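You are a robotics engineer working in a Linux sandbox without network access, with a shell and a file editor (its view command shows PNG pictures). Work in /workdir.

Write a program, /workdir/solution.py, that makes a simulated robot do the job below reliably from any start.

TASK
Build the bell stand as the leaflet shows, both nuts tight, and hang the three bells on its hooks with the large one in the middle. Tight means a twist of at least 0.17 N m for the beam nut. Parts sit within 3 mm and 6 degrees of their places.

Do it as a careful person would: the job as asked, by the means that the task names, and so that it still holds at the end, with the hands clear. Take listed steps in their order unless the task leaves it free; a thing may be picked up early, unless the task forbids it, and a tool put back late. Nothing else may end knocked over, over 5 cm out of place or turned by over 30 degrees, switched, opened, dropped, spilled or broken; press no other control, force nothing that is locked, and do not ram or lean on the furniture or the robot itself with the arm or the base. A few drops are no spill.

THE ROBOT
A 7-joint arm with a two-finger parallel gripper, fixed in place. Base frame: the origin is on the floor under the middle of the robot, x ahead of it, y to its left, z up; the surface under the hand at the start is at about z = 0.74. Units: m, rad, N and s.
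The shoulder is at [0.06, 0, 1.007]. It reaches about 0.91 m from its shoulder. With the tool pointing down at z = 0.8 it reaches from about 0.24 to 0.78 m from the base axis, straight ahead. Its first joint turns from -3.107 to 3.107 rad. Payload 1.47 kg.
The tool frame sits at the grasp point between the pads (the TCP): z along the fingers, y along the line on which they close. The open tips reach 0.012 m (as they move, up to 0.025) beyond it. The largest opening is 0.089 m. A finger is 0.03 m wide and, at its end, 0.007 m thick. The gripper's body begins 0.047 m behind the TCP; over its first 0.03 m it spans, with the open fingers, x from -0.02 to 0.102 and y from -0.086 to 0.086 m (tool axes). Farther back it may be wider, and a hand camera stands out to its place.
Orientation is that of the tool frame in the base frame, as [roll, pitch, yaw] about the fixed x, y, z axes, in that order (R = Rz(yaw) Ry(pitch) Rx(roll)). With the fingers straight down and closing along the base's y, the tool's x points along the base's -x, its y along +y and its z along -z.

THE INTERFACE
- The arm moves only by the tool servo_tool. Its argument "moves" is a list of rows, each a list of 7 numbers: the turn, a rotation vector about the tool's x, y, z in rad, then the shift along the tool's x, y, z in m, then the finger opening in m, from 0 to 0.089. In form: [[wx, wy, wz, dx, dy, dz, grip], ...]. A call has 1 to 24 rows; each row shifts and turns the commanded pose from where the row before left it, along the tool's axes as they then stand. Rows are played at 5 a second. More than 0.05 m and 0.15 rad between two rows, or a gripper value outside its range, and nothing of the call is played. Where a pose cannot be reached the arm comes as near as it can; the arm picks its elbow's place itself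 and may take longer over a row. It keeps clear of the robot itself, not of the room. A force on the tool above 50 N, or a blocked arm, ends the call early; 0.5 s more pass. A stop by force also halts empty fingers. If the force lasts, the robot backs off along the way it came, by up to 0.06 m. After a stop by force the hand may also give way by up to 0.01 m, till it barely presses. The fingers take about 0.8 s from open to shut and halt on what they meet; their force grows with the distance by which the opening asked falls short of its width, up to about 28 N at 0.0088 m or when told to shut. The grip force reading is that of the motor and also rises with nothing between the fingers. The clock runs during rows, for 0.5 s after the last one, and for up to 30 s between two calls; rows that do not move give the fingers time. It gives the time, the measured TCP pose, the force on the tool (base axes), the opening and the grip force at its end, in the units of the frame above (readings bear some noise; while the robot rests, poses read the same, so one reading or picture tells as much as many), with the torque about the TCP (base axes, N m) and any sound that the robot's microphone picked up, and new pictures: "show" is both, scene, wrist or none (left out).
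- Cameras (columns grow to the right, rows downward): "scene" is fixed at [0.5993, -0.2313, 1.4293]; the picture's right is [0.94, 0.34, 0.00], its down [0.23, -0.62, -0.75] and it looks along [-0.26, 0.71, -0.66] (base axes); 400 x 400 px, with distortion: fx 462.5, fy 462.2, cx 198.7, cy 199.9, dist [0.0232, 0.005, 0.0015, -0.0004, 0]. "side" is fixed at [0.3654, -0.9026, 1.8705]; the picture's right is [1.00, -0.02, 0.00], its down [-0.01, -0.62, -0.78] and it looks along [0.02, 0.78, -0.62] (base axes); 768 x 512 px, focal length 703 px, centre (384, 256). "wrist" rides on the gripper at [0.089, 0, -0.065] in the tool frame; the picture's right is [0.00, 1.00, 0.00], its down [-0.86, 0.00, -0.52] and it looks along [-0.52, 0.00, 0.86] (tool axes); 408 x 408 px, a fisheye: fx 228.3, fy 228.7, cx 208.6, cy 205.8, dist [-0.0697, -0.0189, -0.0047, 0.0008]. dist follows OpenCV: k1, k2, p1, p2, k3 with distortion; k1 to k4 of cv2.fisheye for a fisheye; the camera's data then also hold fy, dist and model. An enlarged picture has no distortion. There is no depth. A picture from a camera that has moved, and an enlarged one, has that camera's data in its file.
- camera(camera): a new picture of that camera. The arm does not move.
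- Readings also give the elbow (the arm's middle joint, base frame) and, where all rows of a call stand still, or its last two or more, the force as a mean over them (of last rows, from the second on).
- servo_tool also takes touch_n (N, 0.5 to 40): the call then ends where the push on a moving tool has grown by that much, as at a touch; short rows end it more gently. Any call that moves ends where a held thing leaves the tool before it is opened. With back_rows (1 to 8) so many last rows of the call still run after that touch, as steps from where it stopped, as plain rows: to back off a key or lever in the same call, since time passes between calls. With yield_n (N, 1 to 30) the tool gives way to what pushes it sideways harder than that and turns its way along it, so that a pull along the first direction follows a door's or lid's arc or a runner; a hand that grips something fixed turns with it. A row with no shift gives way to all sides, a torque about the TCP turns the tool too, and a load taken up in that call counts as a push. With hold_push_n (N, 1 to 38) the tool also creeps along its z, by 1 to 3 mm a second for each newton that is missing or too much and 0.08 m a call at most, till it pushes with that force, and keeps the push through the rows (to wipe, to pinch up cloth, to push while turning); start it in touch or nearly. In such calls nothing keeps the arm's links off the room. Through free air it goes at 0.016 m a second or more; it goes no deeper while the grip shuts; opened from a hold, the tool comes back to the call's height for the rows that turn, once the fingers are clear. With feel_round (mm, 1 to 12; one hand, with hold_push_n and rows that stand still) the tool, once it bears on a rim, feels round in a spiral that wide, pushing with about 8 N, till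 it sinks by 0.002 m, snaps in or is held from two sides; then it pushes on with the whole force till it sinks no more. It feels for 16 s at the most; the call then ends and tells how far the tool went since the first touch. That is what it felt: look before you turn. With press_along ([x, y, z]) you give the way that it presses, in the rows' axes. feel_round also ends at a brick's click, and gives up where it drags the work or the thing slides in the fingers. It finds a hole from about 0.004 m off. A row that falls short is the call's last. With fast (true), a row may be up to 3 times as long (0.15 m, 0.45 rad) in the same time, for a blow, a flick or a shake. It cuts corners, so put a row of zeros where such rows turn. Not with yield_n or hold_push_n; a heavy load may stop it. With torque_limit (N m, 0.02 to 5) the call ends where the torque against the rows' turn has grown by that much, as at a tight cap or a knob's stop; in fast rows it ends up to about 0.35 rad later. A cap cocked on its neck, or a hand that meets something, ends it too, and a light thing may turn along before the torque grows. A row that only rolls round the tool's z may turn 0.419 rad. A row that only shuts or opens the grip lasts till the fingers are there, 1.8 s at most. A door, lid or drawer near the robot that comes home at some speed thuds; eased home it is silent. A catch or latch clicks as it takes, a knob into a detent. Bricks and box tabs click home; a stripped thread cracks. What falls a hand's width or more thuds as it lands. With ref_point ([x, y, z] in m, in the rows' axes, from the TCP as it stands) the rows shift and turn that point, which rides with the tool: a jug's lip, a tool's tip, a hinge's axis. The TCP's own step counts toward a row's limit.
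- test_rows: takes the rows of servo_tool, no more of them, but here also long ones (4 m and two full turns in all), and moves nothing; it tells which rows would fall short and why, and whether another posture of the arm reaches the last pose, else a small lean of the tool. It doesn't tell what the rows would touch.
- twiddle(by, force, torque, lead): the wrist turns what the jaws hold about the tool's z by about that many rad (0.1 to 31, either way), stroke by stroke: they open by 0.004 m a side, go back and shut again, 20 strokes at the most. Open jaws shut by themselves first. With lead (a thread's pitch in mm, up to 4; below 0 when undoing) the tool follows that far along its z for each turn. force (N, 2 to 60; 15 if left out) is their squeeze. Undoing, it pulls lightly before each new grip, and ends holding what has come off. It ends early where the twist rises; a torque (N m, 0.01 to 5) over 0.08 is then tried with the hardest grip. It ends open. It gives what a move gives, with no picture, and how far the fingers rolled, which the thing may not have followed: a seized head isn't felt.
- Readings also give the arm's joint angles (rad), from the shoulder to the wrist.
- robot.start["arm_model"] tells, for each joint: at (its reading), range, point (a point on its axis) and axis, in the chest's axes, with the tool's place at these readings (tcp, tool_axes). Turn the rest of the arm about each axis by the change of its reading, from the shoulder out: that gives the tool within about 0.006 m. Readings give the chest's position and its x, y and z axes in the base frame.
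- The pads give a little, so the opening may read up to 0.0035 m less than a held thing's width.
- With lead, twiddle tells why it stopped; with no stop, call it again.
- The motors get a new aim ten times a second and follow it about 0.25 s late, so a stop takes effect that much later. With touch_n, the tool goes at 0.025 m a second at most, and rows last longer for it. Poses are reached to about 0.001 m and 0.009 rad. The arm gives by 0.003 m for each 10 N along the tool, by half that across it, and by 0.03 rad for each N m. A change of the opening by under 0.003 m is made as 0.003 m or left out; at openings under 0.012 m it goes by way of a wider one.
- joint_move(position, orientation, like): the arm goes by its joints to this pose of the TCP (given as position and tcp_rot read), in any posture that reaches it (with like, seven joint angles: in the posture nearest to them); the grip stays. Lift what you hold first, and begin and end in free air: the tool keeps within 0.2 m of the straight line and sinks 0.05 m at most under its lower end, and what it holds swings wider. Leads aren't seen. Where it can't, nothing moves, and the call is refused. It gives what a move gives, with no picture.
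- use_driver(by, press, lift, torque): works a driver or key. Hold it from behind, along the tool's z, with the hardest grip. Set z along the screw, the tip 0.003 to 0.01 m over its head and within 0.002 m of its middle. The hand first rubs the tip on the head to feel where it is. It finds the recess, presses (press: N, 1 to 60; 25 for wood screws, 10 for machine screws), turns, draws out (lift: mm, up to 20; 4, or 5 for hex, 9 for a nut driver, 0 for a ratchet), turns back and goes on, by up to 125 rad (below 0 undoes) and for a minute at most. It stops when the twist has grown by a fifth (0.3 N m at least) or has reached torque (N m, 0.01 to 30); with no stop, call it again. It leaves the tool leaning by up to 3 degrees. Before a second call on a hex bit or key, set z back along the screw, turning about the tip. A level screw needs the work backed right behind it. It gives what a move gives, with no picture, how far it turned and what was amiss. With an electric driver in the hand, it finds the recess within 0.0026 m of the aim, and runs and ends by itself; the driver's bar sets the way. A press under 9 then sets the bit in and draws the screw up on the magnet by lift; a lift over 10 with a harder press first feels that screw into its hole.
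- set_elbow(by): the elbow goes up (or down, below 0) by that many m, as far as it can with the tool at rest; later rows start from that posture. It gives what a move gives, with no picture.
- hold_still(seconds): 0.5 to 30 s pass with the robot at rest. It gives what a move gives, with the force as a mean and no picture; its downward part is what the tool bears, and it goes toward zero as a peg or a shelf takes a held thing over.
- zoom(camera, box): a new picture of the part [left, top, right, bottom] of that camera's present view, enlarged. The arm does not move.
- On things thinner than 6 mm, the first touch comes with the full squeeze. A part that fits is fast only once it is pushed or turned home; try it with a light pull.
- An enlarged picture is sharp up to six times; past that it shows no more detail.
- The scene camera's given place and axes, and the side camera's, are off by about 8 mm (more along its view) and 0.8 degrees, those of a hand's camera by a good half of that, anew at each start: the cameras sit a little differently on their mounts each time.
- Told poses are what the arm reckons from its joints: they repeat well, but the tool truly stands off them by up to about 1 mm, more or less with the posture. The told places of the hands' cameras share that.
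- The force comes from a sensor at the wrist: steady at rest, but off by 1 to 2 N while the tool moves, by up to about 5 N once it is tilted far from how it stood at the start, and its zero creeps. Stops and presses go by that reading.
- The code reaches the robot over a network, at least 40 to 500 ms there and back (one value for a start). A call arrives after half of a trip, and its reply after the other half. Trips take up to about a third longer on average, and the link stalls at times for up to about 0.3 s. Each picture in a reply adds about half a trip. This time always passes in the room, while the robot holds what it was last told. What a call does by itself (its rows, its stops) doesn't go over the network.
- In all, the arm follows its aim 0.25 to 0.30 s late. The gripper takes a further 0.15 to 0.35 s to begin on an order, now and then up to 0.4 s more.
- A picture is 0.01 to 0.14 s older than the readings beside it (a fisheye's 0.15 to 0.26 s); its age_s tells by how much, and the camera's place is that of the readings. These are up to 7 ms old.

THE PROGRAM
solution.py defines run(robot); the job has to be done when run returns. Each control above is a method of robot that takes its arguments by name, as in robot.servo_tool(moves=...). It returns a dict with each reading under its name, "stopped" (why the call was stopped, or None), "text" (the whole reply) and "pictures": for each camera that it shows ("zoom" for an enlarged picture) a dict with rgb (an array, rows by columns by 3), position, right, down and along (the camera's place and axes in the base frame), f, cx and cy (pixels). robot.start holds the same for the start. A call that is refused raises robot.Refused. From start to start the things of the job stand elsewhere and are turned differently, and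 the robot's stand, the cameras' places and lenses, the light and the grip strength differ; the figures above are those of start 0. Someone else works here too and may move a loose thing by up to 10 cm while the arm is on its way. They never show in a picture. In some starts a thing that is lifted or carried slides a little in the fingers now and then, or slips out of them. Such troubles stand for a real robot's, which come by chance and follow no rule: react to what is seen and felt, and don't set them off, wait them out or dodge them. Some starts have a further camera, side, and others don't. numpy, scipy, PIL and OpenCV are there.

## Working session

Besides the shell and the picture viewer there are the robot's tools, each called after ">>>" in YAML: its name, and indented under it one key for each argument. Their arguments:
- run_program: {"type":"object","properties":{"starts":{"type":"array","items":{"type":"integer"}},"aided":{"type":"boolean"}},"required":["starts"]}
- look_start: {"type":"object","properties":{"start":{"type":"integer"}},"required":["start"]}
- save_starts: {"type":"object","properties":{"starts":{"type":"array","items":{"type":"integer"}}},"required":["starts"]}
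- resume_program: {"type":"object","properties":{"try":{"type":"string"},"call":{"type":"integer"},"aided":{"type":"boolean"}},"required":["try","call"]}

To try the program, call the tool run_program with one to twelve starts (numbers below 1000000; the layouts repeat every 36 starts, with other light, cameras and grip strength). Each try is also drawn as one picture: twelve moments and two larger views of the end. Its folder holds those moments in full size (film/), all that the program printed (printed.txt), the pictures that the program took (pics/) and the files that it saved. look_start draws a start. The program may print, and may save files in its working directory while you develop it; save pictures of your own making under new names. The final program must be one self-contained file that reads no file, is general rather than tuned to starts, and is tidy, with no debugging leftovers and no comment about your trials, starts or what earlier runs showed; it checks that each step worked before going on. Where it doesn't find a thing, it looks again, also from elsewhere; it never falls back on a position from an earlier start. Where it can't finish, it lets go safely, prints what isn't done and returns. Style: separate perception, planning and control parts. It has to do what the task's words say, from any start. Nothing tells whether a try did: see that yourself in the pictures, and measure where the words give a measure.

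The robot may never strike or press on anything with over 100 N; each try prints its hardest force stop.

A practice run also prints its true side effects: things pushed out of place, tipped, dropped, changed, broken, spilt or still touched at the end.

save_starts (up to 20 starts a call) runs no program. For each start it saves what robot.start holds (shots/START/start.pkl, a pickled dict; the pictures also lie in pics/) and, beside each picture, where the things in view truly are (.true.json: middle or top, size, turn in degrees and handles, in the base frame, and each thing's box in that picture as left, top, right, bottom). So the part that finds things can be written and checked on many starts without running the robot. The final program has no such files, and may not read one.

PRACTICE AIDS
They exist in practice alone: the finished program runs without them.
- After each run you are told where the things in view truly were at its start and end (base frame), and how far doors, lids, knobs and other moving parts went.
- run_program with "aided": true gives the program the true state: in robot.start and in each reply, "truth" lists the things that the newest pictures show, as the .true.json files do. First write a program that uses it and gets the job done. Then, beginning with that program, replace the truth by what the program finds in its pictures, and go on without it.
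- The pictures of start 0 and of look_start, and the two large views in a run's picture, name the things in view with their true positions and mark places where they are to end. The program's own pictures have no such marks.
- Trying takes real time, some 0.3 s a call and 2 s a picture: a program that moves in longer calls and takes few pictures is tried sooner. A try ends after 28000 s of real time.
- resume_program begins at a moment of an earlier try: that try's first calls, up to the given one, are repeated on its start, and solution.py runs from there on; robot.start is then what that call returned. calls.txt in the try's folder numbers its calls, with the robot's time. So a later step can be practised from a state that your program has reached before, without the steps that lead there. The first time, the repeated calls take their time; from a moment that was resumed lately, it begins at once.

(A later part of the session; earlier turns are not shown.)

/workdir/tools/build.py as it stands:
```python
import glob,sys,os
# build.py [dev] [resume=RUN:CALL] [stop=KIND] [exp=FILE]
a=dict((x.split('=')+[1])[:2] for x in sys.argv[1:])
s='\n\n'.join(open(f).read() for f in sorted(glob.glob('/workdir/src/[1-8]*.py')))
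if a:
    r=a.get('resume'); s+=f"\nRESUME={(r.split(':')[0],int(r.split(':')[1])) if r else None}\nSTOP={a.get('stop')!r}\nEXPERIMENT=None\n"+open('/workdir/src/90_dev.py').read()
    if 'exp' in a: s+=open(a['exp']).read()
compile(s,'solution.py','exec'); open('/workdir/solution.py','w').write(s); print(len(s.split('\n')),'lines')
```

```bash
cd /workdir && cat src/90_dev.py && cat tools/lg.sh tools/load.py tools/sub.py tools/kin.py && python3 tools/build.py dev
```

```text
# ---------------------------------------------------------------- development only
import os, pickle, time, traceback, glob
np.set_printoptions(suppress=True, linewidth=200, precision=4)
class DEV: fits=[]; calls=0; truth={}; job=None; n=0; log=None; clock=0; pics=0
def dlog(*a):
    DEV.log.write(f'[{DEV.calls} {DEV.clock:.0f}s] '+' '.join(str(x) for x in a)+'\n'); DEV.log.flush()
class Spy:
    def __init__(s, robot): s.r=robot; s.start=robot.start; s.Refused=robot.Refused
    def __getattr__(s, name):
        def f(**k):
            DEV.calls+=1
            try: r=getattr(s.r,name)(**k)
            except s.r.Refused as e: dlog('REFUSED',name,e); raise
            for t in r.get('truth') or []: DEV.truth.setdefault(t['name'],[]); 
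            if r.get('truth'): DEV.last=r['truth']
            if 'position' in r:
                DEV.clock=r['clock']
                extra=[l for l in r['text'].split('\n') if l.split(':')[0] not in ('clock','position','tcp_rot','contact_force','torque','gripper_width','grasp_force','joint angles','elbow','chest position','chest axes','mean force',"joints allow a turn about the tool's z of",'truth')]
                if name!='hold_still' or extra or DEV.job.scene.held:
                    dlog(' ',name,len(k.get('moves',[])) or '',{a:b for a,b in k.items() if a not in ('moves','position','orientation','like')} or '',r['position'],'F',r.get('mean force',r['contact_force']),'T',r['torque'],'w',r['gripper_width'],r['grasp_force'],'q',np.round(r['joint angles'],2).tolist() if name=='joint_move' or abs(r['joint angles'][2])>.3 else '',' | '.join(extra)[:400])
            else: DEV.pics+=1; DEV.pic=list(r['pictures'].values())[0] if r.get('pictures') else None
            return r
        return f
NAMES={'bell stand base':'base','hook beam':'beam','brass pillar':'pillar','beam nut':'nut'}
def versus(kind,pose):
    c=apply(pose,SHAPES[kind].centre-(kind=='base')*.006*Z); ts=[t for t in getattr(DEV,'last',[]) if NAMES.get(t['name'],t['name'])==kind]
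    me=f"{c.round(4).tolist()} yaw {np.degrees(azimuth(pose[:3,0] if pose[2,2]>.7 else pose[:3,2])):.1f} tilt {np.degrees(np.arccos(min(1,pose[2,2]))):.1f}"
    if not ts: return me
    t=min(ts,key=lambda t:np.linalg.norm(t['centre']-c)); return me+f" ERR {((c-t['centre'])*1e3).round(1).tolist()} true yaw {t['yaw']} tilt {t['tilt']}"
def dsave(tag,view,parts,matches=()):
    im=view.image[...,2::-1].clip(0,255).astype(np.uint8).copy()
    for p in parts:
        for u in outline(view,p.shape,p.pose)[1]: im[min(int(u[1]+.5),im.shape[0]-1),min(int(u[0]+.5),im.shape[1]-1)]=(255,160,0) if matches else (0,255,0)
    for m in matches:
        for u,o,w in zip(m.pixels-m.offsets[:,None]*m.normals,m.offsets/np.maximum(m.tolerance,1e-6),m.weights):
            im[int(u[1]+.5),int(u[0]+.5)]=(0,255,0) if abs(o)<1 and w>.08 else (0,0,255)
    cv2.putText(im,f'{DEV.calls} {tag}',(3,14),0,.5,(0,255,255)); cv2.imwrite(f'dbg/{DEV.calls:04d}_{tag.replace(" ","")}.jpg',im,[1,93])
def state(job):
    sc=job.scene
    return dict(parts=[(p.kind,p.pose,tuple(p.seat) if p.seat else None) for p in sc.parts],tight=[p.tight for p in sc.parts],move=job.move and (tuple(job.move.grasp),job.move.goal,job.move.seat and tuple(job.move.seat)),way_out=job.way_out,last_seen=job.last_seen,held=sc.parts.index(sc.held) if sc.held in sc.parts else None,grip=sc.grip,table=sc.table,leaflet=sc.leaflet,wall=sc.wall,ground=None if sc.ground is None else sc.ground.__dict__,error=job.eyes.camera.error.copy(),tint=job.eyes.camera.tint,aim=job.hand.aim,opening=job.hand.opening,calls=DEV.calls,position=job.hand.reading['position'],clock=DEV.clock,joints=job.hand.joints,width=job.hand.width)
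def restore(scene,camera,s):
    scene.parts=[Part(k,p) for k,p,_ in s['parts']]
    for p,x in zip(scene.parts,s['parts']): p.seat=Seat(*x[2]) if x[2] else None
    for p,t in zip(scene.parts,s.get('tight',[])): p.tight=t
    scene.held=None if s['held'] is None else scene.parts[s['held']]
    scene.grip,scene.table,scene.leaflet,scene.wall=s['grip'],s['table'],s['leaflet'],s['wall']
    if s['ground']: scene.ground=Solid.__new__(Solid); scene.ground.__dict__.update(s['ground'])
    camera.error,camera.tint=s['error'],s['tint']
def patch(owner,name):
    def deco(f):
        g=globals()[name] if owner is None else getattr(owner,name)
        h=lambda *a,**k:f(g,*a,**k)
        if owner is None: globals()[name]=h
        else: setattr(owner,name,h)
    return deco
def install():
    @patch(Eyes,'view')
    def _(g,self,*a,**k):
        v=g(self,*a,**k); DEV.view=v
        if v is not None: pickle.dump((DEV.pic,v.opening,state(DEV.job),getattr(DEV,'last',None)),open(f'dbg/{DEV.calls:04d}.pkl','wb'))
        return v
    @patch(None,'fit_pose')
    def _(g,sc,shape,prior,search):
        DEV.fit=g(sc,shape,prior,search); DEV.fits.append(DEV.fit); return DEV.fit
    @patch(None,'identify')
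    def _(g,sc,point,kinds,*a):
        p=g(sc,point,kinds,*a); dsave('id '+(p.kind if p else 'none'),sc.view,[p] if p else [])
        dlog('identify',point.round(3),p and (p.kind,versus(p.kind,p.pose),np.round(support([match_edges(sc,p.shape,p.pose,3)]),2))); return p
    @patch(Eyes,'fit')
    def _(g,self,part,*a,**k):
        was=part.pose; DEV.fits=[]; r=g(self,part,*a,**k)
        if DEV.view is not None:
            pose,m=next((f for f in DEV.fits if f[0] is r),DEV.fits[0]); dsave('fit '+part.kind+(' BAD' if r is None else ''),DEV.view,[Part(part.kind,pose,part.shape)],m)
            if part is self.scene.held: was=DEV.view.tool@self.scene.grip; d=DEV.view.tool[:3,:3].T
            else: d=np.eye(3)
            dlog('fit',part.kind,'held' if part is self.scene.held else '','BAD' if r is None else '',np.round(support(m),2),[round(float(support(f[1])[0]),2) for f in DEV.fits] if len(DEV.fits)>1 else '','moved',(d@(pose[:3,3]-was[:3,3])*1e3).round(1),np.degrees(d@turn_between(was,pose)).round(1),versus(part.kind,pose))
        return r
    @patch(Eyes,'scan')
    def _(g,self,*a,**k):
        was=list(self.scene.parts); views=[]; ov=self.view
        self.view=lambda *a,**k:(views.append(ov(*a,**k)),views[-1])[1]
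        t=time.process_time(); r=g(self,*a,**k); del self.view
        dsave('scan',views[0],self.scene.parts); dlog('scan gone',[(p.kind,p.centre.round(3)) for p in was if p not in self.scene.parts],'missing',self.scene.missing(),f'{time.process_time()-t:.1f}s'); return r
    @patch(Eyes,'calibrate')
    def _(g,self,views):
        r=g(self,views); b=self.scene.first('base')
        for k,v in enumerate(views): dsave(f'cal{k}',v,[b],[match_edges(Scenery(v,self.scene,b),b.shape,b.pose,3)])
        dlog('calibrated',r,(self.camera.error*1e3).round(1),self.scene.table,versus('base',b.pose),[np.round(support([match_edges(Scenery(v,self.scene,b),b.shape,b.pose,3)])[0],2).item() for v in views]); return r
    @patch(Planner,'next_move')
    def _(g,self,*a):
        t=time.process_time(); part,m=g(self,*a); lean=lambda t:round(np.degrees(np.arctan2(t[2,0],-t[2,2])))
        dlog('PLAN',part.kind,part.centre.round(3),'drag' if m.grasp.drag else '','lean',lean(part.pose@inverse(m.grasp.grip)),'->',m.seat.name if m.seat else m.goal[:3,3].round(3),'lean',lean(m.goal@inverse(m.grasp.grip)),f'cost {m.cost:.1f} {time.process_time()-t:.1f}s'); return part,m
    @patch(Job,'step')
    def _(g,self):
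        seats=self.scene.open_seats(); pickle.dump(state(self),open(f'dbg/state_{DEV.calls:04d}.pkl','wb')); dlog('STEP','held' if self.scene.held else '',[s.name for s in seats])
        if STOP and seats and seats[0].kind==STOP: raise SystemExit
        return g(self)
    @patch(Planner,'onward')
    def _(g,self,*a):
        t=time.process_time(); m=g(self,*a); dlog('ONWARD',m.seat.name if m.seat else m.goal[:3,3].round(3),f'cost {m.cost:.1f} {time.process_time()-t:.1f}s'); return m
    @patch(Job,'short_of_goal')
    def _(g,self):
        r=g(self); dlog('short',round(r*1e3,1)); return r
    @patch(Trouble,'__init__')
    def _(g,self,*a): dlog('raise',*a); g(self,*a)
def run(robot):
    global MOST_SETBACKS; MOST_SETBACKS=8
    os.makedirs('dbg',exist_ok=True); DEV.log=open('log.txt','w'); install(); spy=Spy(robot)
    if RESUME:
        now=robot.start; spy.start=pickle.load(open(f'/workdir/runs/{RESUME[0]}/dbg/start.pkl','rb')); DEV.calls=RESUME[1]
    pickle.dump(spy.start,open('dbg/start.pkl','wb')); job=DEV.job=Job(spy)
    if RESUME:
        s=pickle.load(open(f'/workdir/runs/{RESUME[0]}/dbg/state_{RESUME[1]:04d}.pkl','rb')); restore(job.scene,job.eyes.camera,s)
        job.hand.reading=robot.hold_still(seconds=0.5); DEV.calls+=1; job.hand.aim,job.hand.opening=s['aim'],s['opening']; job.way_out=s.get('way_out',[]); job.last_seen=s.get('last_seen')
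        if m:=s.get('move'): job.move=Move(Grasp(*m[0]),m[1],m[2] and Seat(*m[2]),0)
    try: (EXPERIMENT or Job.run)(job)
    except SystemExit: pass
    except Exception: print(traceback.format_exc()[-700:])
    pickle.dump(state(job),open(f'dbg/state_{DEV.calls:04d}.pkl','wb')); dlog('END',f'cpu {time.process_time():.0f}s pics {DEV.pics}')
#!/bin/bash
# lg.sh RUN FROM TO [width] : log lines by call number
awk -v a=$2 -v b=$3 '{n=substr($1,2)+0; if(n>=a&&n<=b) print}' /workdir/runs/$1/log.txt | grep -v "hold_still  {'seconds': 0.5} .*q  $" | sed -E 's/ +/ /g; s/the force on the tool changed by as much as was asked.*/TOUCH/; s/, /,/g' | cut -c1-${4:-200}
import glob, pickle, sys, os, time, json
for f in sorted(glob.glob('/workdir/src/[1-8]*.py')): exec(compile(open(f).read(),f,'exec'))
np.set_printoptions(suppress=True,linewidth=200,precision=4)
def overlay(view,parts,colour=(0,255,0),im=None):
    if im is None: im=view.image[...,2::-1].clip(0,255).astype(np.uint8).copy()
    for p in parts:
        for u in outline(view,p.shape,p.pose)[1]: im[int(u[1]+.5),int(u[0]+.5)]=colour
    return im
def sheet(ims,cols,path='/workdir/tmp/a.png',size=None):
    if size: ims=[cv2.resize(i,(size,int(size*i.shape[0]/i.shape[1])),interpolation=cv2.INTER_AREA) for i in ims]
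    h=max(i.shape[0] for i in ims); w=max(i.shape[1] for i in ims)
    ims=[np.pad(i,((0,h-i.shape[0]),(0,w-i.shape[1]),(0,0))) for i in ims]; ims+=[ims[0]*0]*(-len(ims)%cols)
    cv2.imwrite(path,np.vstack([np.hstack(ims[i:i+cols]) for i in range(0,len(ims),cols)]))
def restore(s,start):
    sc=Scene(); cam=HandCamera(start)
    sc.parts=[Part(k,p) for k,p,_ in s['parts']]
    for p,x in zip(sc.parts,s['parts']): p.seat=Seat(*x[2]) if x[2] else None
    sc.held=None if s['held'] is None else sc.parts[s['held']]
    sc.grip,sc.table,sc.leaflet,sc.wall=s['grip'],s['table'],s['leaflet'],s['wall']
    if s['ground']: sc.ground=Solid.__new__(Solid); sc.ground.__dict__.update(s['ground'])
    cam.error,cam.tint=s['error'],s['tint']
    return sc,cam
def at(run,call):
    d=f'/workdir/runs/{run}/dbg/'; start=pickle.load(open(d+'start.pkl','rb'))
    f=d+f'{call:04d}.pkl'
    if os.path.exists(f):
        pic,op,s,*rest=pickle.load(open(f,'rb')); sc,cam=restore(s,start); v=View(pic,cam,op); v.truth=rest[0] if rest else None
    else: s=pickle.load(open(d+f'state_{call:04d}.pkl','rb')); sc,cam=restore(s,start); v=None
    return start,s,sc,v
def sub(p,*pairs):
    p='/workdir/src/'+p; s=open(p).read()
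    for a,b in zip(pairs[::2],pairs[1::2]):
        assert s.count(a)==1,(p,a,s.count(a)); s=s.replace(a,b)
    open(p,'w').write(s)
def between(p,a,b,new):
    p='/workdir/src/'+p; s=open(p).read(); assert s.count(a)==1,(a,s.count(a)); i=s.index(a); j=s.index(b,i+1) if b else len(s)
    open(p,'w').write(s[:i]+new+s[j:])
# kinematic dry run of the planner on the saved layouts
exec(open('/workdir/tools/load.py').read())
def truth_part(t):
    n=t['name']; kind={'bell stand base':'base','hook beam':'beam','brass pillar':'pillar','beam nut':'nut'}.get(n,n)
    if kind not in SHAPES: return None
    sh=SHAPES[kind]; R=spin(t['yaw']*DEG*Z)@spin(t['tilt']*DEG*(Y if NUTY else X))
    return Part(kind,shift(np.array(t['centre'])-apply(R,sh.centre))@R)
NUTY=True
def layout(s):
    st=pickle.load(open(f'/workdir/shots/{s}/start.pkl','rb')); things={}
    for f in glob.glob(f'/workdir/shots/{s}/pics/*.true.json'):
        for t in json.load(open(f))['things']: things[(t['name'],tuple(t['centre']))]=t
    sc=Scene(); sc.parts=[p for p in map(truth_part,things.values()) if p]
    for p in sc.parts: p.pose=shift((0.74-p.bottom)*Z)@p.pose
    lf=[t for t in things.values() if 'leaflet' in t['name']]
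    if not lf and s<36: lf=[t for f in glob.glob(f'/workdir/shots/{s+36}/pics/*.true.json') for t in json.load(open(f))['things'] if 'leaflet' in t['name']]
    if not lf and s==5: lf=[x for l in pickle.load(open('/workdir/runs/008_start5/log.pkl','rb')) for x in l['truth'] if 'leaflet' in x['name']]
    if lf: a=(lf[0]['yaw']+90)*DEG; c=np.array(lf[0]['centre'])*(1,1,0)
    else:
        bells=np.mean([p.centre for p in sc.parts if p.kind in BELLS],0)
        if bells[1]>0.15: a=45*DEG; c=np.array([0.52,0.57,0])
        else: a=0; c=np.array([0.68,0.1,0])
        d=max((p.points@heading(a))[np.abs((p.points-c)@heading(a+np.pi/2))<0.23].max(initial=0) for p in sc.parts)+0.02+0.0965
        c=c+heading(a)*max(0,d-c@heading(a))
    sc.leaflet=shift(c+0.74*Z)@spin(a*Z)@shift(-0.0965*X); sc.mark_ground()
    sc.wall=sc.leaflet@shift(X*max(0.193+0.04*(s==1),0.012+max(apply(inverse(sc.leaflet),p.points)[:,0].max() for p in sc.parts)))
    return st,sc
def dry(st,sc,verbose=True):
    arm=Arm(st); pl=Planner(sc,arm); q=arm.home.copy(); out=[]; T=time.time()
    for step in STEPS:
        while True:
            seats=[x for x in step if not sc.in_seat(x)]
            if not seats: break
            parts=[p for p in sc.loose() if p.kind in {x.kind for x in seats}]
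            t=time.time()
            try:
                part,mv=pl.next_move(parts,seats,q); tool=part.pose@inverse(mv.grasp.grip)
                n1=len(pl.path(q,tool@BACK_OFF,mv.grasp.opening)); stops=pl.way_to_goal(part,mv); n2=0
                if not mv.grasp.drag:
                    sc.held,sc.grip=part,mv.grasp.grip
                    n2=len(pl.path(arm.solve([LIFT@tool])[0][0],stops[0],round(mv.grasp.width,3))); sc.held=None
            except Trouble as e:
                out.append(f'!!!FAIL {seats[0].kind} {e}'); return out,time.time()-T
            lean=lambda t:round(np.degrees(np.arctan2(t[2,0],-t[2,2])))
            out.append(f"{part.kind[:2]}{'D' if mv.grasp.drag else ''}{lean(tool)}>{'S' if mv.seat else 'T'}{lean(stops[-1])}({mv.cost:.1f},{n1}{n2},{time.time()-t:.0f}s)")
            part.pose=mv.goal if mv.seat else pl.at_rest(mv.goal); part.seat=mv.seat; q=arm.solve([stops[-1]@BACK_OFF])[0][0]
            if len(out)>20: return out+['!!!LOOP'],0
    return out,time.time()-T
if __name__=='__main__':
    for s in map(int,sys.argv[1:]):
        st,sc=layout(s); o,t=dry(st,sc); print(s,' '.join(o),round(t),flush=True)
2160 lines
```

>>> run_program:
  starts: [4,1,2,3,5,6]
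  aided: true

```text
start 4: the program ran to its end; ended at 1129 s after 418 calls; force stops 0; side effects: none; picture: runs/019_start4/film.png
truly, at the start (base frame, m): bell stand base middle [0.507, 0.203, 0.813], turned -86.0 degrees; hook beam middle [0.486, 0.569, 0.762], turned 84.0 degrees; brass pillar middle [0.364, 0.405, 0.792], turned 93.0 degrees; brass pillar middle [0.588, 0.512, 0.792], turned 91.0 degrees; small bell middle [0.387, 0.307, 0.77], turned -58.0 degrees; large bell middle [0.507, -0.046, 0.775], turned -18.0 degrees; small bell middle [0.389, 0.151, 0.77], turned -158.0 degrees; beam nut middle [0.386, 0.665, 0.752], turned -131.0 degrees; beam nut middle [0.497, 0.391, 0.752], turned -30.0 degrees; bell stand leaflet middle [0.695, 0.185, 0.873], turned -89.0 degrees
truly, at the end (base frame, m): bell stand base middle [0.508, 0.202, 0.813], turned -87.0 degrees; hook beam middle [0.492, 0.201, 0.89], turned -87.0 degrees; brass pillar middle [0.513, 0.107, 0.816], turned 48.0 degrees; brass pillar middle [0.504, 0.297, 0.816], turned 154.0 degrees; small bell middle [0.484, 0.145, 0.847], turned -87.0 degrees; large bell middle [0.482, 0.2, 0.842], turned -87.0 degrees; small bell middle [0.479, 0.256, 0.847], turned -87.0 degrees; beam nut middle [0.513, 0.107, 0.894], turned -114.0 degrees; beam nut middle [0.503, 0.297, 0.894], turned -84.0 degrees; bell stand leaflet middle [0.695, 0.185, 0.873], turned -89.0 degrees
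Setback: the fingers missed the large bell.
Setback: the fingers missed the large bell.
Setback: the fingers missed the large bell.
The stand is built and the bells hang.

start 1: the program ran to its end; ended at 968 s after 372 calls; force stops 0; side effects: none; picture: runs/019_start1/film.png
truly, at the start (base frame, m): bell stand base middle [0.445, 0.173, 0.813], turned 86.0 degrees; hook beam middle [0.619, 0.503, 0.762], turned 163.0 degrees; brass pillar middle [0.692, 0.377, 0.792], turned -6.0 degrees; brass pillar middle [0.42, 0.557, 0.792], turned 134.0 degrees; small bell middle [0.374, -0.013, 0.77], turned -167.0 degrees; large bell middle [0.59, -0.251, 0.775], turned -84.0 degrees; small bell middle [0.458, -0.081, 0.77], turned 26.0 degrees; beam nut middle [0.36, 0.174, 0.752], turned 141.0 degrees; beam nut middle [0.373, 0.459, 0.752], turned -168.0 degrees
truly, at the end (base frame, m): bell stand base middle [0.445, 0.173, 0.813], turned 86.0 degrees; hook beam middle [0.428, 0.173, 0.89], turned -94.0 degrees; brass pillar middle [0.438, 0.078, 0.816], turned -24.0 degrees; brass pillar middle [0.451, 0.268, 0.816], turned 69.0 degrees; small bell middle [0.414, 0.119, 0.847], turned -94.0 degrees; large bell middle [0.418, 0.174, 0.842], turned -94.0 degrees; small bell middle [0.422, 0.229, 0.847], turned 86.0 degrees; beam nut middle [0.451, 0.268, 0.894], turned 73.0 degrees; beam nut middle [0.438, 0.078, 0.894], turned -126.0 degrees; bell stand leaflet middle [0.649, 0.108, 0.873], turned -91.0 degrees
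The stand is built and the bells hang.

start 2: the program ran to its end; ended at 646 s after 487 calls; force stops 0; side effects: bs pillar0 on the floor; picture: runs/019_start2/film.png
truly, at the start (base frame, m): bell stand base middle [0.318, 0.467, 0.813], turned -28.0 degrees; hook beam middle [0.132, 0.769, 0.762], turned 63.0 degrees; brass pillar middle [0.082, 0.521, 0.792], turned -12.0 degrees; brass pillar middle [0.004, 0.588, 0.792], turned 53.0 degrees; small bell middle [0.218, 0.386, 0.77], turned 135.0 degrees; large bell middle [0.482, 0.308, 0.775], turned 67.0 degrees; small bell middle [0.3, 0.33, 0.77], turned 32.0 degrees; beam nut middle [0.141, 0.447, 0.752], turned -167.0 degrees; beam nut middle [0.134, 0.634, 0.752], turned -42.0 degrees
truly, at the end (base frame, m): bell stand base middle [0.317, 0.466, 0.813], turned -28.0 degrees; hook beam middle [0.132, 0.769, 0.762], turned 63.0 degrees; brass pillar middle [0.107, 0.536, 0.012], turned -33.0 degrees; brass pillar middle [0.234, 0.511, 0.816], turned -102.0 degrees; small bell middle [0.218, 0.386, 0.77], turned 135.0 degrees; large bell middle [0.482, 0.308, 0.775], turned 67.0 degrees; small bell middle [0.3, 0.33, 0.77], turned 32.0 degrees; beam nut middle [0.141, 0.447, 0.752], turned -167.0 degrees; beam nut middle [0.134, 0.634, 0.752], turned -42.0 degrees; bell stand leaflet middle [0.505, 0.547, 0.873], turned -44.0 degrees
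Setback: the arm stopped: the held thing left the tool; the commanded pose is now the measured one.
Setback: no pillar was found.
Setback: no pillar was found.
Setback: no pillar was found.
Setback: no pillar was found.
Setback: no pillar was found.
Setback: no pillar was found.
Setback: no pillar was found.
Setback: no pillar was found.
Not done: the first pillar, the beam, the first nut, the second nut, the large bell, the first small bell, the second small bell.

start 3: the program ran to its end; ended at 1194 s after 637 calls; force stops 0; side effects: none; picture: runs/019_start3/film.png
truly, at the start (base frame, m): bell stand base middle [0.239, 0.325, 0.813], turned 164.0 degrees; hook beam middle [0.217, 0.635, 0.762], turned -140.0 degrees; brass pillar middle [0.281, 0.459, 0.792], turned 28.0 degrees; brass pillar middle [0.092, 0.497, 0.792], turned -43.0 degrees; small bell middle [0.389, 0.157, 0.77], turned 142.0 degrees; large bell middle [0.406, 0.366, 0.775], turned -82.0 degrees; small bell middle [0.622, 0.145, 0.77], turned -93.0 degrees; beam nut middle [-0.004, 0.548, 0.752], turned -10.0 degrees; beam nut middle [0.047, 0.644, 0.752], turned -177.0 degrees
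truly, at the end (base frame, m): bell stand base middle [0.239, 0.325, 0.813], turned 164.0 degrees; hook beam middle [0.244, 0.34, 0.89], turned 164.0 degrees; brass pillar middle [0.148, 0.351, 0.816], turned -106.0 degrees; brass pillar middle [0.331, 0.298, 0.816], turned -2.0 degrees; small bell middle [0.389, 0.157, 0.77], turned 142.0 degrees; large bell middle [0.406, 0.366, 0.775], turned -82.0 degrees; small bell middle [0.622, 0.145, 0.77], turned -93.0 degrees; beam nut middle [0.16, 0.341, 0.889], turned 176.0 degrees; beam nut middle [0.33, 0.298, 0.894], turned 119.0 degrees; bell stand leaflet middle [0.483, 0.498, 0.873], turned -45.0 degrees
truly, parts that move: light switch rocker turns from -7 (shut) to 7 (open) degrees: 7 at the start, 7 to 7 on the way, 7 at the end
Setback: the first nut is not tight yet.
Setback: the hand was held back.
Setback: the arm stopped: the held thing left the tool; the commanded pose is now the measured one.
Setback: the second nut is not in its place.
Setback: no nut was found.
Setback: no nut was found.
Setback: no nut was found.
Setback: no nut was found.
Setback: no nut was found.
Not done: the second nut, the large bell, the first small bell, the second small bell.

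start 5: the program ran to its end; ended at 1310 s after 478 calls; force stops 0; side effects: none; picture: runs/019_start5/film.png
truly, at the start (base frame, m): bell stand base middle [0.345, 0.527, 0.813], turned -40.0 degrees; hook beam middle [0.115, 0.759, 0.762], turned 87.0 degrees; brass pillar middle [0.178, 0.605, 0.792], turned 170.0 degrees; brass pillar middle [0.213, 0.659, 0.792], turned 132.0 degrees; small bell middle [0.423, 0.241, 0.77], turned 32.0 degrees; large bell middle [0.508, 0.351, 0.775], turned -56.0 degrees; small bell middle [0.326, 0.357, 0.77], turned 140.0 degrees; beam nut middle [0.287, 0.417, 0.752], turned 114.0 degrees; beam nut middle [0.026, 0.652, 0.752], turned -112.0 degrees
truly, at the end (base frame, m): bell stand base middle [0.345, 0.528, 0.813], turned -41.0 degrees; hook beam middle [0.335, 0.515, 0.89], turned -41.0 degrees; brass pillar middle [0.418, 0.466, 0.816], turned 96.0 degrees; brass pillar middle [0.273, 0.59, 0.816], turned -5.0 degrees; small bell middle [0.369, 0.47, 0.847], turned 139.0 degrees; large bell middle [0.327, 0.506, 0.842], turned -41.0 degrees; small bell middle [0.286, 0.542, 0.847], turned 139.0 degrees; beam nut middle [0.273, 0.589, 0.894], turned 96.0 degrees; beam nut middle [0.417, 0.466, 0.894], turned 137.0 degrees; bell stand leaflet middle [0.554, 0.568, 0.873], turned -45.0 degrees
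Setback: the fingers missed the nut.
Setback: the stand is not where it was.
The stand is built and the bells hang.

start 6: the program ran to its end; ended at 896 s after 348 calls; force stops 0; side effects: none; picture: runs/019_start6/film.png
truly, at the start (base frame, m): bell stand base middle [0.33, 0.466, 0.813], turned -38.0 degrees; hook beam middle [0.034, 0.668, 0.762], turned -11.0 degrees; brass pillar middle [0.238, 0.604, 0.792], turned 78.0 degrees; brass pillar middle [0.179, 0.449, 0.792], turned 149.0 degrees; small bell middle [0.253, 0.359, 0.77], turned 130.0 degrees; large bell middle [0.476, 0.303, 0.775], turned 88.0 degrees; small bell middle [0.427, 0.226, 0.77], turned 127.0 degrees; beam nut middle [0.079, 0.499, 0.752], turned -89.0 degrees; beam nut middle [0.189, 0.707, 0.752], turned -91.0 degrees; bell stand leaflet middle [0.495, 0.548, 0.873], turned -45.0 degrees
truly, at the end (base frame, m): bell stand base middle [0.33, 0.466, 0.813], turned -38.0 degrees; hook beam middle [0.32, 0.454, 0.89], turned -38.0 degrees; brass pillar middle [0.255, 0.524, 0.816], turned -50.0 degrees; brass pillar middle [0.404, 0.407, 0.816], turned 21.0 degrees; small bell middle [0.357, 0.412, 0.847], turned 142.0 degrees; large bell middle [0.314, 0.446, 0.842], turned 142.0 degrees; small bell middle [0.271, 0.48, 0.847], turned 142.0 degrees; beam nut middle [0.405, 0.407, 0.894], turned -172.0 degrees; beam nut middle [0.255, 0.525, 0.894], turned -142.0 degrees; bell stand leaflet middle [0.495, 0.548, 0.873], turned -45.0 degrees
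The stand is built and the bells hang.
```

```bash
cd /workdir && grep -n "raise\|STEP\|PLAN" runs/019_start2/log.txt | head -20 | cut -c1-220; tools/lg.sh 019_start2 78 125 260
```

```text
1:[0 0s] STEP  ['first pillar', 'second pillar']
38:[55 66s] STEP  ['first pillar', 'second pillar']
39:[55 66s] PLAN pillar [0.082 0.522 0.792]  lean 0 -> second pillar lean 0 cost 1.3 0.2s
47:[63 80s] STEP held ['first pillar', 'second pillar']
53:[68 87s] raise the arm stopped: the held thing left the tool; the commanded pose is now the measured one
57:[71 94s] STEP  ['first pillar', 'second pillar']
95:[124 162s] PLAN pillar [0.003 0.59  0.791]  lean 0 -> second pillar lean 0 cost 1.3 0.1s
103:[132 173s] STEP held ['first pillar', 'second pillar']
131:[156 227s] STEP  ['first pillar']
162:[199 283s] raise no pillar was found
163:[199 283s] STEP  ['first pillar']
192:[240 334s] raise no pillar was found
193:[240 334s] STEP  ['first pillar']
222:[281 385s] raise no pillar was found
223:[281 385s] STEP  ['first pillar']
252:[322 436s] raise no pillar was found
253:[322 436s] STEP  ['first pillar']
282:[363 487s] raise no pillar was found
283:[363 487s] STEP  ['first pillar']
312:[404 538s] raise no pillar was found
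[79 104s] scan gone [] missing ['pillar'] 0.1s
[80 108s] joint_move [0.1382,0.5264,0.954] F [0.2,0.1,-0.4] T [0.01,0.01,-0.01] w 0.0888 0.0 q [1.39,0.17,0.01,1.89,0.06,1.02,-0.72] 
[82 109s] scan gone [] missing ['pillar'] 0.1s
[83 111s] joint_move [0.4574,0.3148,1.024] F [-0.2,-0.1,-0.4] T [0.03,-0.05,0.0] w 0.0888 0.1 q [0.67,-0.1,-0.0,2.08,0.03,0.9,-0.36] 
[84 114s] joint_move [0.5285,-0.0402,1.0814] F [-0.1,-0.1,-0.4] T [0.01,-0.05,0.01] w 0.0888 0.1 q [-0.08,-0.39,-0.0,2.28,-0.01,0.76,0.0] 
[86 115s] scan gone [] missing ['pillar'] 0.1s
[87 116s] joint_move [0.4862,0.1997,1.0814] F [-0.3,-0.6,-0.5] T [0.09,-0.09,0.03] w 0.0888 0.0 q [0.42,-0.39,0.02,2.28,0.0,0.76,-0.0] 
[89 118s] scan gone [] missing ['pillar'] 0.1s
[90 119s] joint_move [0.3296,0.3862,1.0818] F [0.0,-0.1,-0.6] T [0.06,-0.01,0.0] w 0.0888 0.2 q [0.94,-0.39,0.02,2.28,0.02,0.76,-0.01] 
[92 120s] scan gone [] missing ['pillar'] 0.1s
[93 123s] joint_move [0.1024,0.4682,1.082] F [0.2,-0.3,-0.3] T [0.07,0.01,0.01] w 0.0888 0.1 q [1.5,-0.39,-0.02,2.28,-0.01,0.76,0.0] 
[95 124s] scan gone [] missing ['pillar'] 0.2s
[96 125s] joint_move [-0.0212,0.4622,1.0816] F [0.0,-0.1,-0.5] T [0.06,0.0,-0.01] w 0.0888 0.0 q [1.7,-0.39,0.04,2.28,0.03,0.76,-0.02] 
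[98 126s] scan gone [] missing ['pillar'] 0.2s
[99 129s] joint_move [0.2197,0.4424,1.0817] F [0.2,-0.3,-0.3] T [0.08,0.01,0.02] w 0.0888 0.1 q [1.19,-0.39,0.03,2.28,0.02,0.76,-0.01] 
[101 130s] scan gone [] missing ['pillar'] 0.1s
[102 132s] joint_move [0.4198,0.3017,1.082] F [0.0,0.1,-0.2] T [0.0,-0.04,-0.01] w 0.0888 0.0 q [0.69,-0.39,0.0,2.28,0.01,0.77,-0.01] 
[104 133s] scan gone [] missing ['pillar'] 0.1s
[105 135s] joint_move [0.5225,0.0824,1.082] F [0.2,0.0,-0.5] T [0.02,-0.03,0.01] w 0.0888 0.1 q [0.18,-0.39,-0.0,2.28,0.0,0.77,-0.0] 
[107 136s] scan gone [] missing ['pillar'] 0.1s
[108 138s] joint_move [0.4668,-0.2351,1.0819] F [-0.2,-0.1,-0.5] T [-0.01,-0.06,0.02] w 0.0888 0.2 q [-0.52,-0.39,-0.0,2.28,0.0,0.76,-0.0] 
[110 139s] scan gone [] missing ['pillar'] 0.1s
[111 142s] joint_move [0.5589,0.1012,1.0198] F [0.1,-0.3,-0.5] T [0.05,-0.02,0.01] w 0.0888 0.0 q [0.13,-0.06,0.04,2.03,0.12,0.96,0.64] 
[112 144s] joint_move [0.3771,0.4325,0.943] F [0.1,0.0,-0.4] T [0.01,0.02,0.0] w 0.0888 0.0 q [0.84,0.27,0.02,1.78,0.22,1.14,1.29] 
[114 145s] scan gone [] missing ['pillar'] 0.1s
[115 149s] joint_move [0.3724,0.434,0.9433] F [0.1,-0.4,-0.4] T [0.07,0.02,-0.02] w 0.0888 0.2 q [0.78,0.28,0.06,1.76,0.29,1.18,-0.32] 
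[116 152s] joint_move [0.3687,0.4381,0.9465] F [0.1,-0.3,-0.8] T [0.08,0.03,-0.02] w 0.0888 0.1 q [0.75,0.3,0.06,1.74,0.38,1.22,-1.96] 
[118 153s] scan gone [] missing ['pillar'] 0.1s
[119 156s] joint_move [0.3201,0.4709,0.9536] F [-0.1,-0.3,-0.6] T [0.07,-0.02,-0.01] w 0.0888 0.1 q [1.08,0.17,-0.02,1.89,0.0,0.99,0.02] 
[121 157s] scan gone [] missing ['pillar'] 0.1s
[122 161s] joint_move [0.2598,0.4337,0.9428] F [0.2,-0.4,-0.5] T [0.08,0.0,0.01] w 0.0888 0.0 q [1.03,-0.06,0.15,2.23,-0.16,0.81,-2.38] 
[124 162s] scan gone [] missing ['pillar'] 0.1s
[124 162s] PLAN pillar [0.003 0.59 0.791] lean 0 -> second pillar lean 0 cost 1.3 0.1s
[125 164s] servo_tool 3 [0.2598,0.4337,0.9428] F [0.13,-0.36,-0.46] T [0.08,0.0,0.01] w 0.0327 0.1 q 
```

View /workdir/runs/019_start2/film.png

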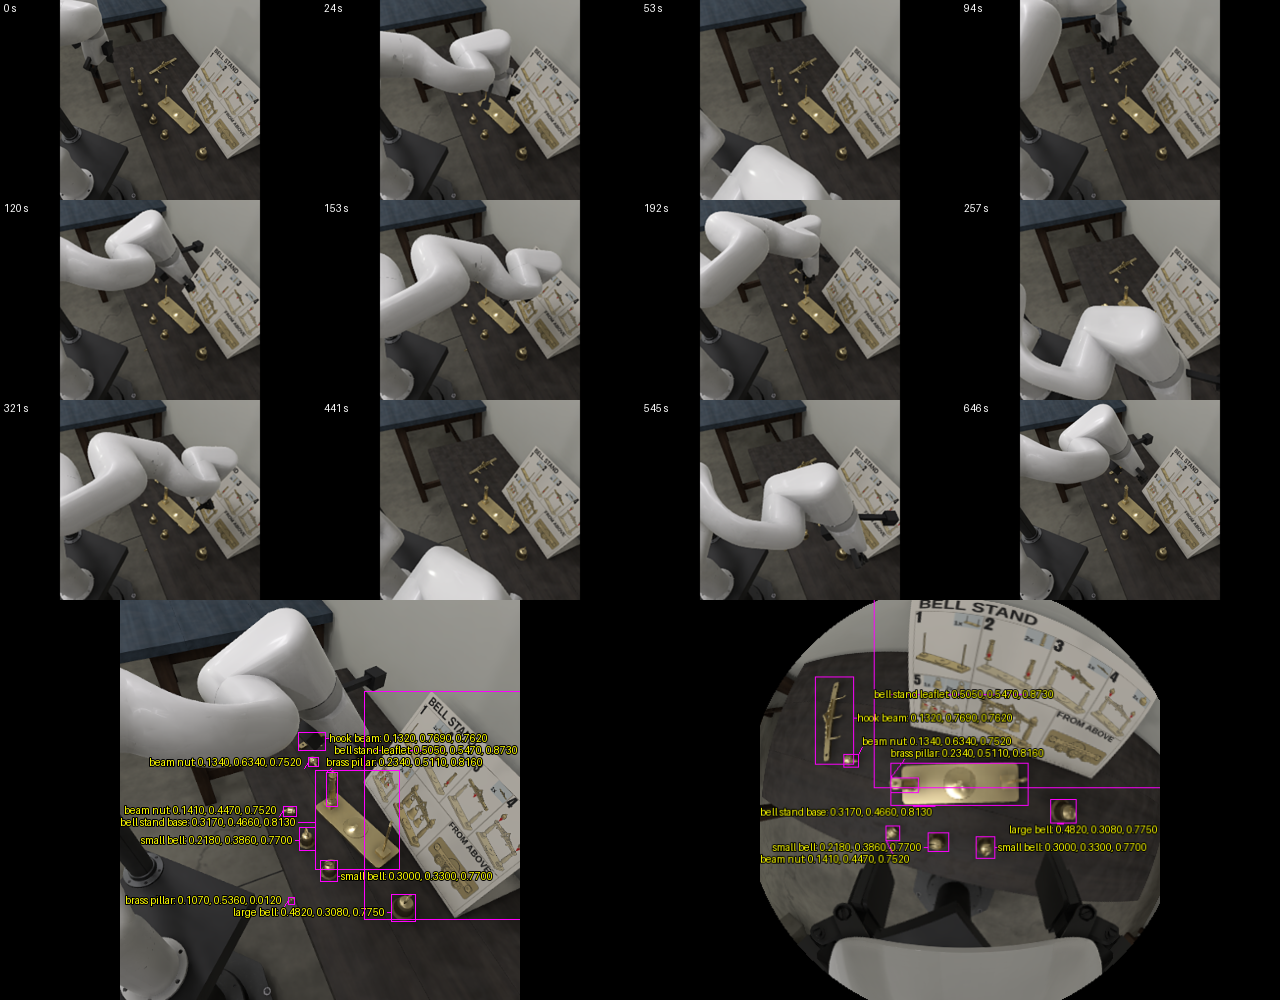

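```bash
cd /workdir && tools/lg.sh 019_start2 55 77 330; ls runs/019_start2 runs/019_start2/film; sed -n 66,72p runs/019_start2/calls.txt | cut -c1-400
```

```text
[55 66s] identify [0.15 0.452 0.759] ('nut','[0.1398,0.4488,0.7515] yaw -166.1 tilt 92.1 ERR [-1.2,1.8,-0.5] true yaw -167.0 tilt 93',array([ 0.92,255. ]))
[55 66s] scan gone [] missing [] 2.5s
[55 66s] STEP ['first pillar','second pillar']
[55 66s] PLAN pillar [0.082 0.522 0.792] lean 0 -> second pillar lean 0 cost 1.3 0.2s
[56 72s] servo_tool 3 [0.3293,0.3849,1.0819] F [0.21,-0.12,-0.31] T [0.06,0.01,0.02] w 0.0324 0.0 q 
[57 74s] joint_move [0.0797,0.5223,0.9105] F [-0.4,0.1,-0.4] T [0.0,-0.05,0.03] w 0.0324 0.0 q [1.48,0.23,0.06,1.92,-0.01,0.99,-0.29] 
[59 75s] scan gone [] missing [] 0.1s
[60 75s] fit pillar [ 0.95 252. ] moved [ 0.4 -1.3 0.1] [0. 0.1 0. ] [0.0824,0.5206,0.7916] yaw 0.0 tilt 0.1 ERR [0.4,-0.4,-0.4] true yaw -12.0 tilt 0
[61 76s] servo_tool 2 [0.0827,0.5201,0.886] F [0.0,0.0,-0.3] T [0.02,-0.01,0.01] w 0.0324 0.1 q 
[62 79s] servo_tool 10 {'touch_n': 4.0} [0.0824,0.5211,0.8403] F [0.1,-0.3,-0.2] T [0.06,-0.01,-0.01] w 0.0324 0.0 q 
[63 80s] servo_tool 3 [0.0826,0.5203,0.8404] F [0.12,-0.09,-0.16] T [0.03,-0.02,-0.01] w 0.0184 27.5 q 
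[63 80s] STEP held ['first pillar','second pillar']
[64 83s] servo_tool 8 {'touch_n': 12.0} [0.0826,0.5202,0.8759] F [0.2,-0.3,-2.6] T [0.04,0.02,0.0] w 0.0184 28.2 q 
[66 84s] fit pillar held [ 0.93 187. ] moved [ 0.1 -0.2 0.5] [ 0.3 0.5 -0.1] [0.0823,0.5204,0.8264] yaw -0.0 tilt 0.5 ERR [0.3,-0.6,-0.6] true yaw -12.0 tilt 0
[67 85s] joint_move [0.0812,0.521,0.997] F [0.0,0.1,-2.3] T [0.0,-0.01,0.0] w 0.0184 28.0 q [1.43,0.16,0.11,1.77,-0.02,1.22,-0.29] 
[68 87s] joint_move [0.1441,0.5226,0.9986] F [1.2,-0.4,-0.4] T [0.05,0.1,0.01] w 0.0 22.6 q [1.38,0.18,0.04,1.72,-0.0,1.24,0.49] heard: thud | stopped: the held thing left the tool; the commanded pose is now the measured one
[68 87s] raise the arm stopped: the held thing left the tool; the commanded pose is now the measured one
[69 88s] hold_still {'seconds': 0.5} [0.1406,0.523,0.9986] F [-0.07,-0.06,-0.33] T [0.0,-0.03,0.01] w 0.0 22.5 q heard: thud,thud
[70 90s] servo_tool 3 [0.1406,0.523,0.9986] F [0.02,-0.05,-0.3] T [0.0,-0.01,0.01] w 0.0327 0.0 q 
[71 94s] servo_tool 15 {'touch_n': 12.0} [0.1372,0.5237,1.0688] F [-0.1,-0.1,-0.2] T [0.02,-0.01,0.0] w 0.0327 0.0 q 
[71 94s] STEP ['first pillar','second pillar']
[72 95s] joint_move [0.1984,0.5563,0.943] F [0.3,0.3,-0.3] T [-0.06,0.04,0.0] w 0.0327 0.0 q [1.27,0.5,0.0,1.41,0.14,1.39,0.71] 
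[73 97s] servo_tool 3 [0.1984,0.5562,0.9431] F [0.03,-0.06,-0.2] T [0.01,-0.01,-0.01] w 0.0888 0.1 q 
[75 98s] scan gone [] missing ['pillar'] 0.1s
[76 101s] joint_move [0.1949,0.5544,0.944] F [0.1,-0.2,-0.1] T [0.03,0.0,-0.01] w 0.0888 0.1 q [1.21,0.56,0.06,1.33,0.17,1.48,-0.86] 
[77 103s] joint_move [0.1903,0.5513,0.9458] F [-0.1,-0.1,-0.4] T [0.02,0.0,0.0] w 0.0888 0.0 q [1.24,0.61,-0.01,1.25,0.25,1.59,-2.47] 
runs/019_start2:
calls.txt
dbg
film
film.png
log.txt
pics
printed.txt
solution.py

runs/019_start2/film:
00_0s.png
01_24s.png
02_53s.png
03_94s.png
04_120s.png
05_153s.png
06_192s.png
07_257s.png
08_321s.png
09_441s.png
10_545s.png
11_646s.png
66 83.8 s zoom
67 85.2 s joint_move
68 87.1 s joint_move
69 88.2 s hold_still
70 90.0 s servo_tool
71 93.6 s servo_tool
72 94.9 s joint_move
```

```bash
cd /workdir && grep -n "raise\|STEP\|PLAN\|ONWARD" runs/019_start3/log.txt | head -50 | cut -c1-180
```

```text
1:[0 0s] STEP  ['first pillar', 'second pillar']
36:[52 77s] STEP  ['first pillar', 'second pillar']
37:[52 77s] PLAN pillar [0.093 0.496 0.792]  lean 0 -> first pillar lean 0 cost 1.3 0.2s
45:[60 94s] STEP held ['first pillar', 'second pillar']
70:[81 135s] STEP  ['second pillar']
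71:[81 135s] PLAN pillar [0.281 0.458 0.792]  lean 0 -> second pillar lean 0 cost 1.2 0.1s
78:[88 147s] STEP held ['second pillar']
99:[107 179s] STEP  ['beam']
100:[107 179s] PLAN beam [0.216 0.634 0.762]  lean 0 -> beam lean 0 cost 2.1 0.1s
110:[117 195s] STEP held ['beam']
135:[140 229s] STEP  ['first nut', 'second nut']
136:[140 229s] PLAN nut [0.047 0.642 0.752]  lean 30 -> [0.1   0.59  0.742] lean -50 cost 4.2 0.8s
145:[149 246s] STEP held ['first nut', 'second nut']
160:[164 267s] STEP  ['first nut', 'second nut']
161:[164 267s] PLAN nut [0.1   0.59  0.757]  lean 0 -> first nut lean 0 cost 1.8 0.2s
169:[172 279s] STEP held ['first nut', 'second nut']
190:[191 310s] STEP  ['second nut']
201:[203 451s] raise the first nut is not tight yet
202:[203 451s] STEP  ['second nut']
214:[216 547s] STEP  ['second nut']
215:[216 547s] PLAN nut [-0.004  0.547  0.752]  lean -30 -> [0.146 0.572 0.74 ] lean 62 cost 4.4 0.3s
222:[223 558s] STEP held ['second nut']
226:[226 562s] ONWARD [0.164 0.599 0.742] cost 5.4 0.2s
237:[237 579s] STEP  ['second nut']
238:[237 579s] PLAN nut [0.165 0.599 0.757]  lean 0 -> second nut lean 0 cost 1.9 0.1s
246:[245 591s] STEP held ['second nut']
248:[246 593s] raise the hand was held back
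252:[249 597s] STEP  ['second nut']
258:[255 602s] PLAN nut [0.168 0.599 0.757]  lean 0 -> second nut lean 0 cost 1.7 0.1s
267:[264 619s] STEP held ['second nut']
272:[268 625s] raise the arm stopped: the held thing left the tool; the commanded pose is now the measured one
276:[271 632s] STEP  ['second nut']
296:[296 663s] PLAN nut [0.193 0.477 0.752]  lean 0 -> [0.178 0.484 0.753] lean 0 cost 5.1 0.7s
324:[330 711s] PLAN nut [0.194 0.477 0.752]  lean 0 -> [0.178 0.484 0.753] lean 0 cost 5.1 0.8s
331:[337 720s] PLAN nut [0.191 0.481 0.757]  lean 0 -> second nut lean 0 cost 1.5 0.1s
338:[344 732s] STEP held ['second nut']
391:[395 844s] raise the second nut is not in its place
392:[395 844s] STEP  ['second nut']
434:[452 926s] raise no nut was found
435:[452 926s] STEP  ['second nut']
469:[498 992s] raise no nut was found
470:[498 992s] STEP  ['second nut']
504:[544 1058s] raise no nut was found
505:[544 1058s] STEP  ['second nut']
539:[590 1124s] raise no nut was found
540:[590 1124s] STEP  ['second nut']
574:[636 1190s] raise no nut was found
```

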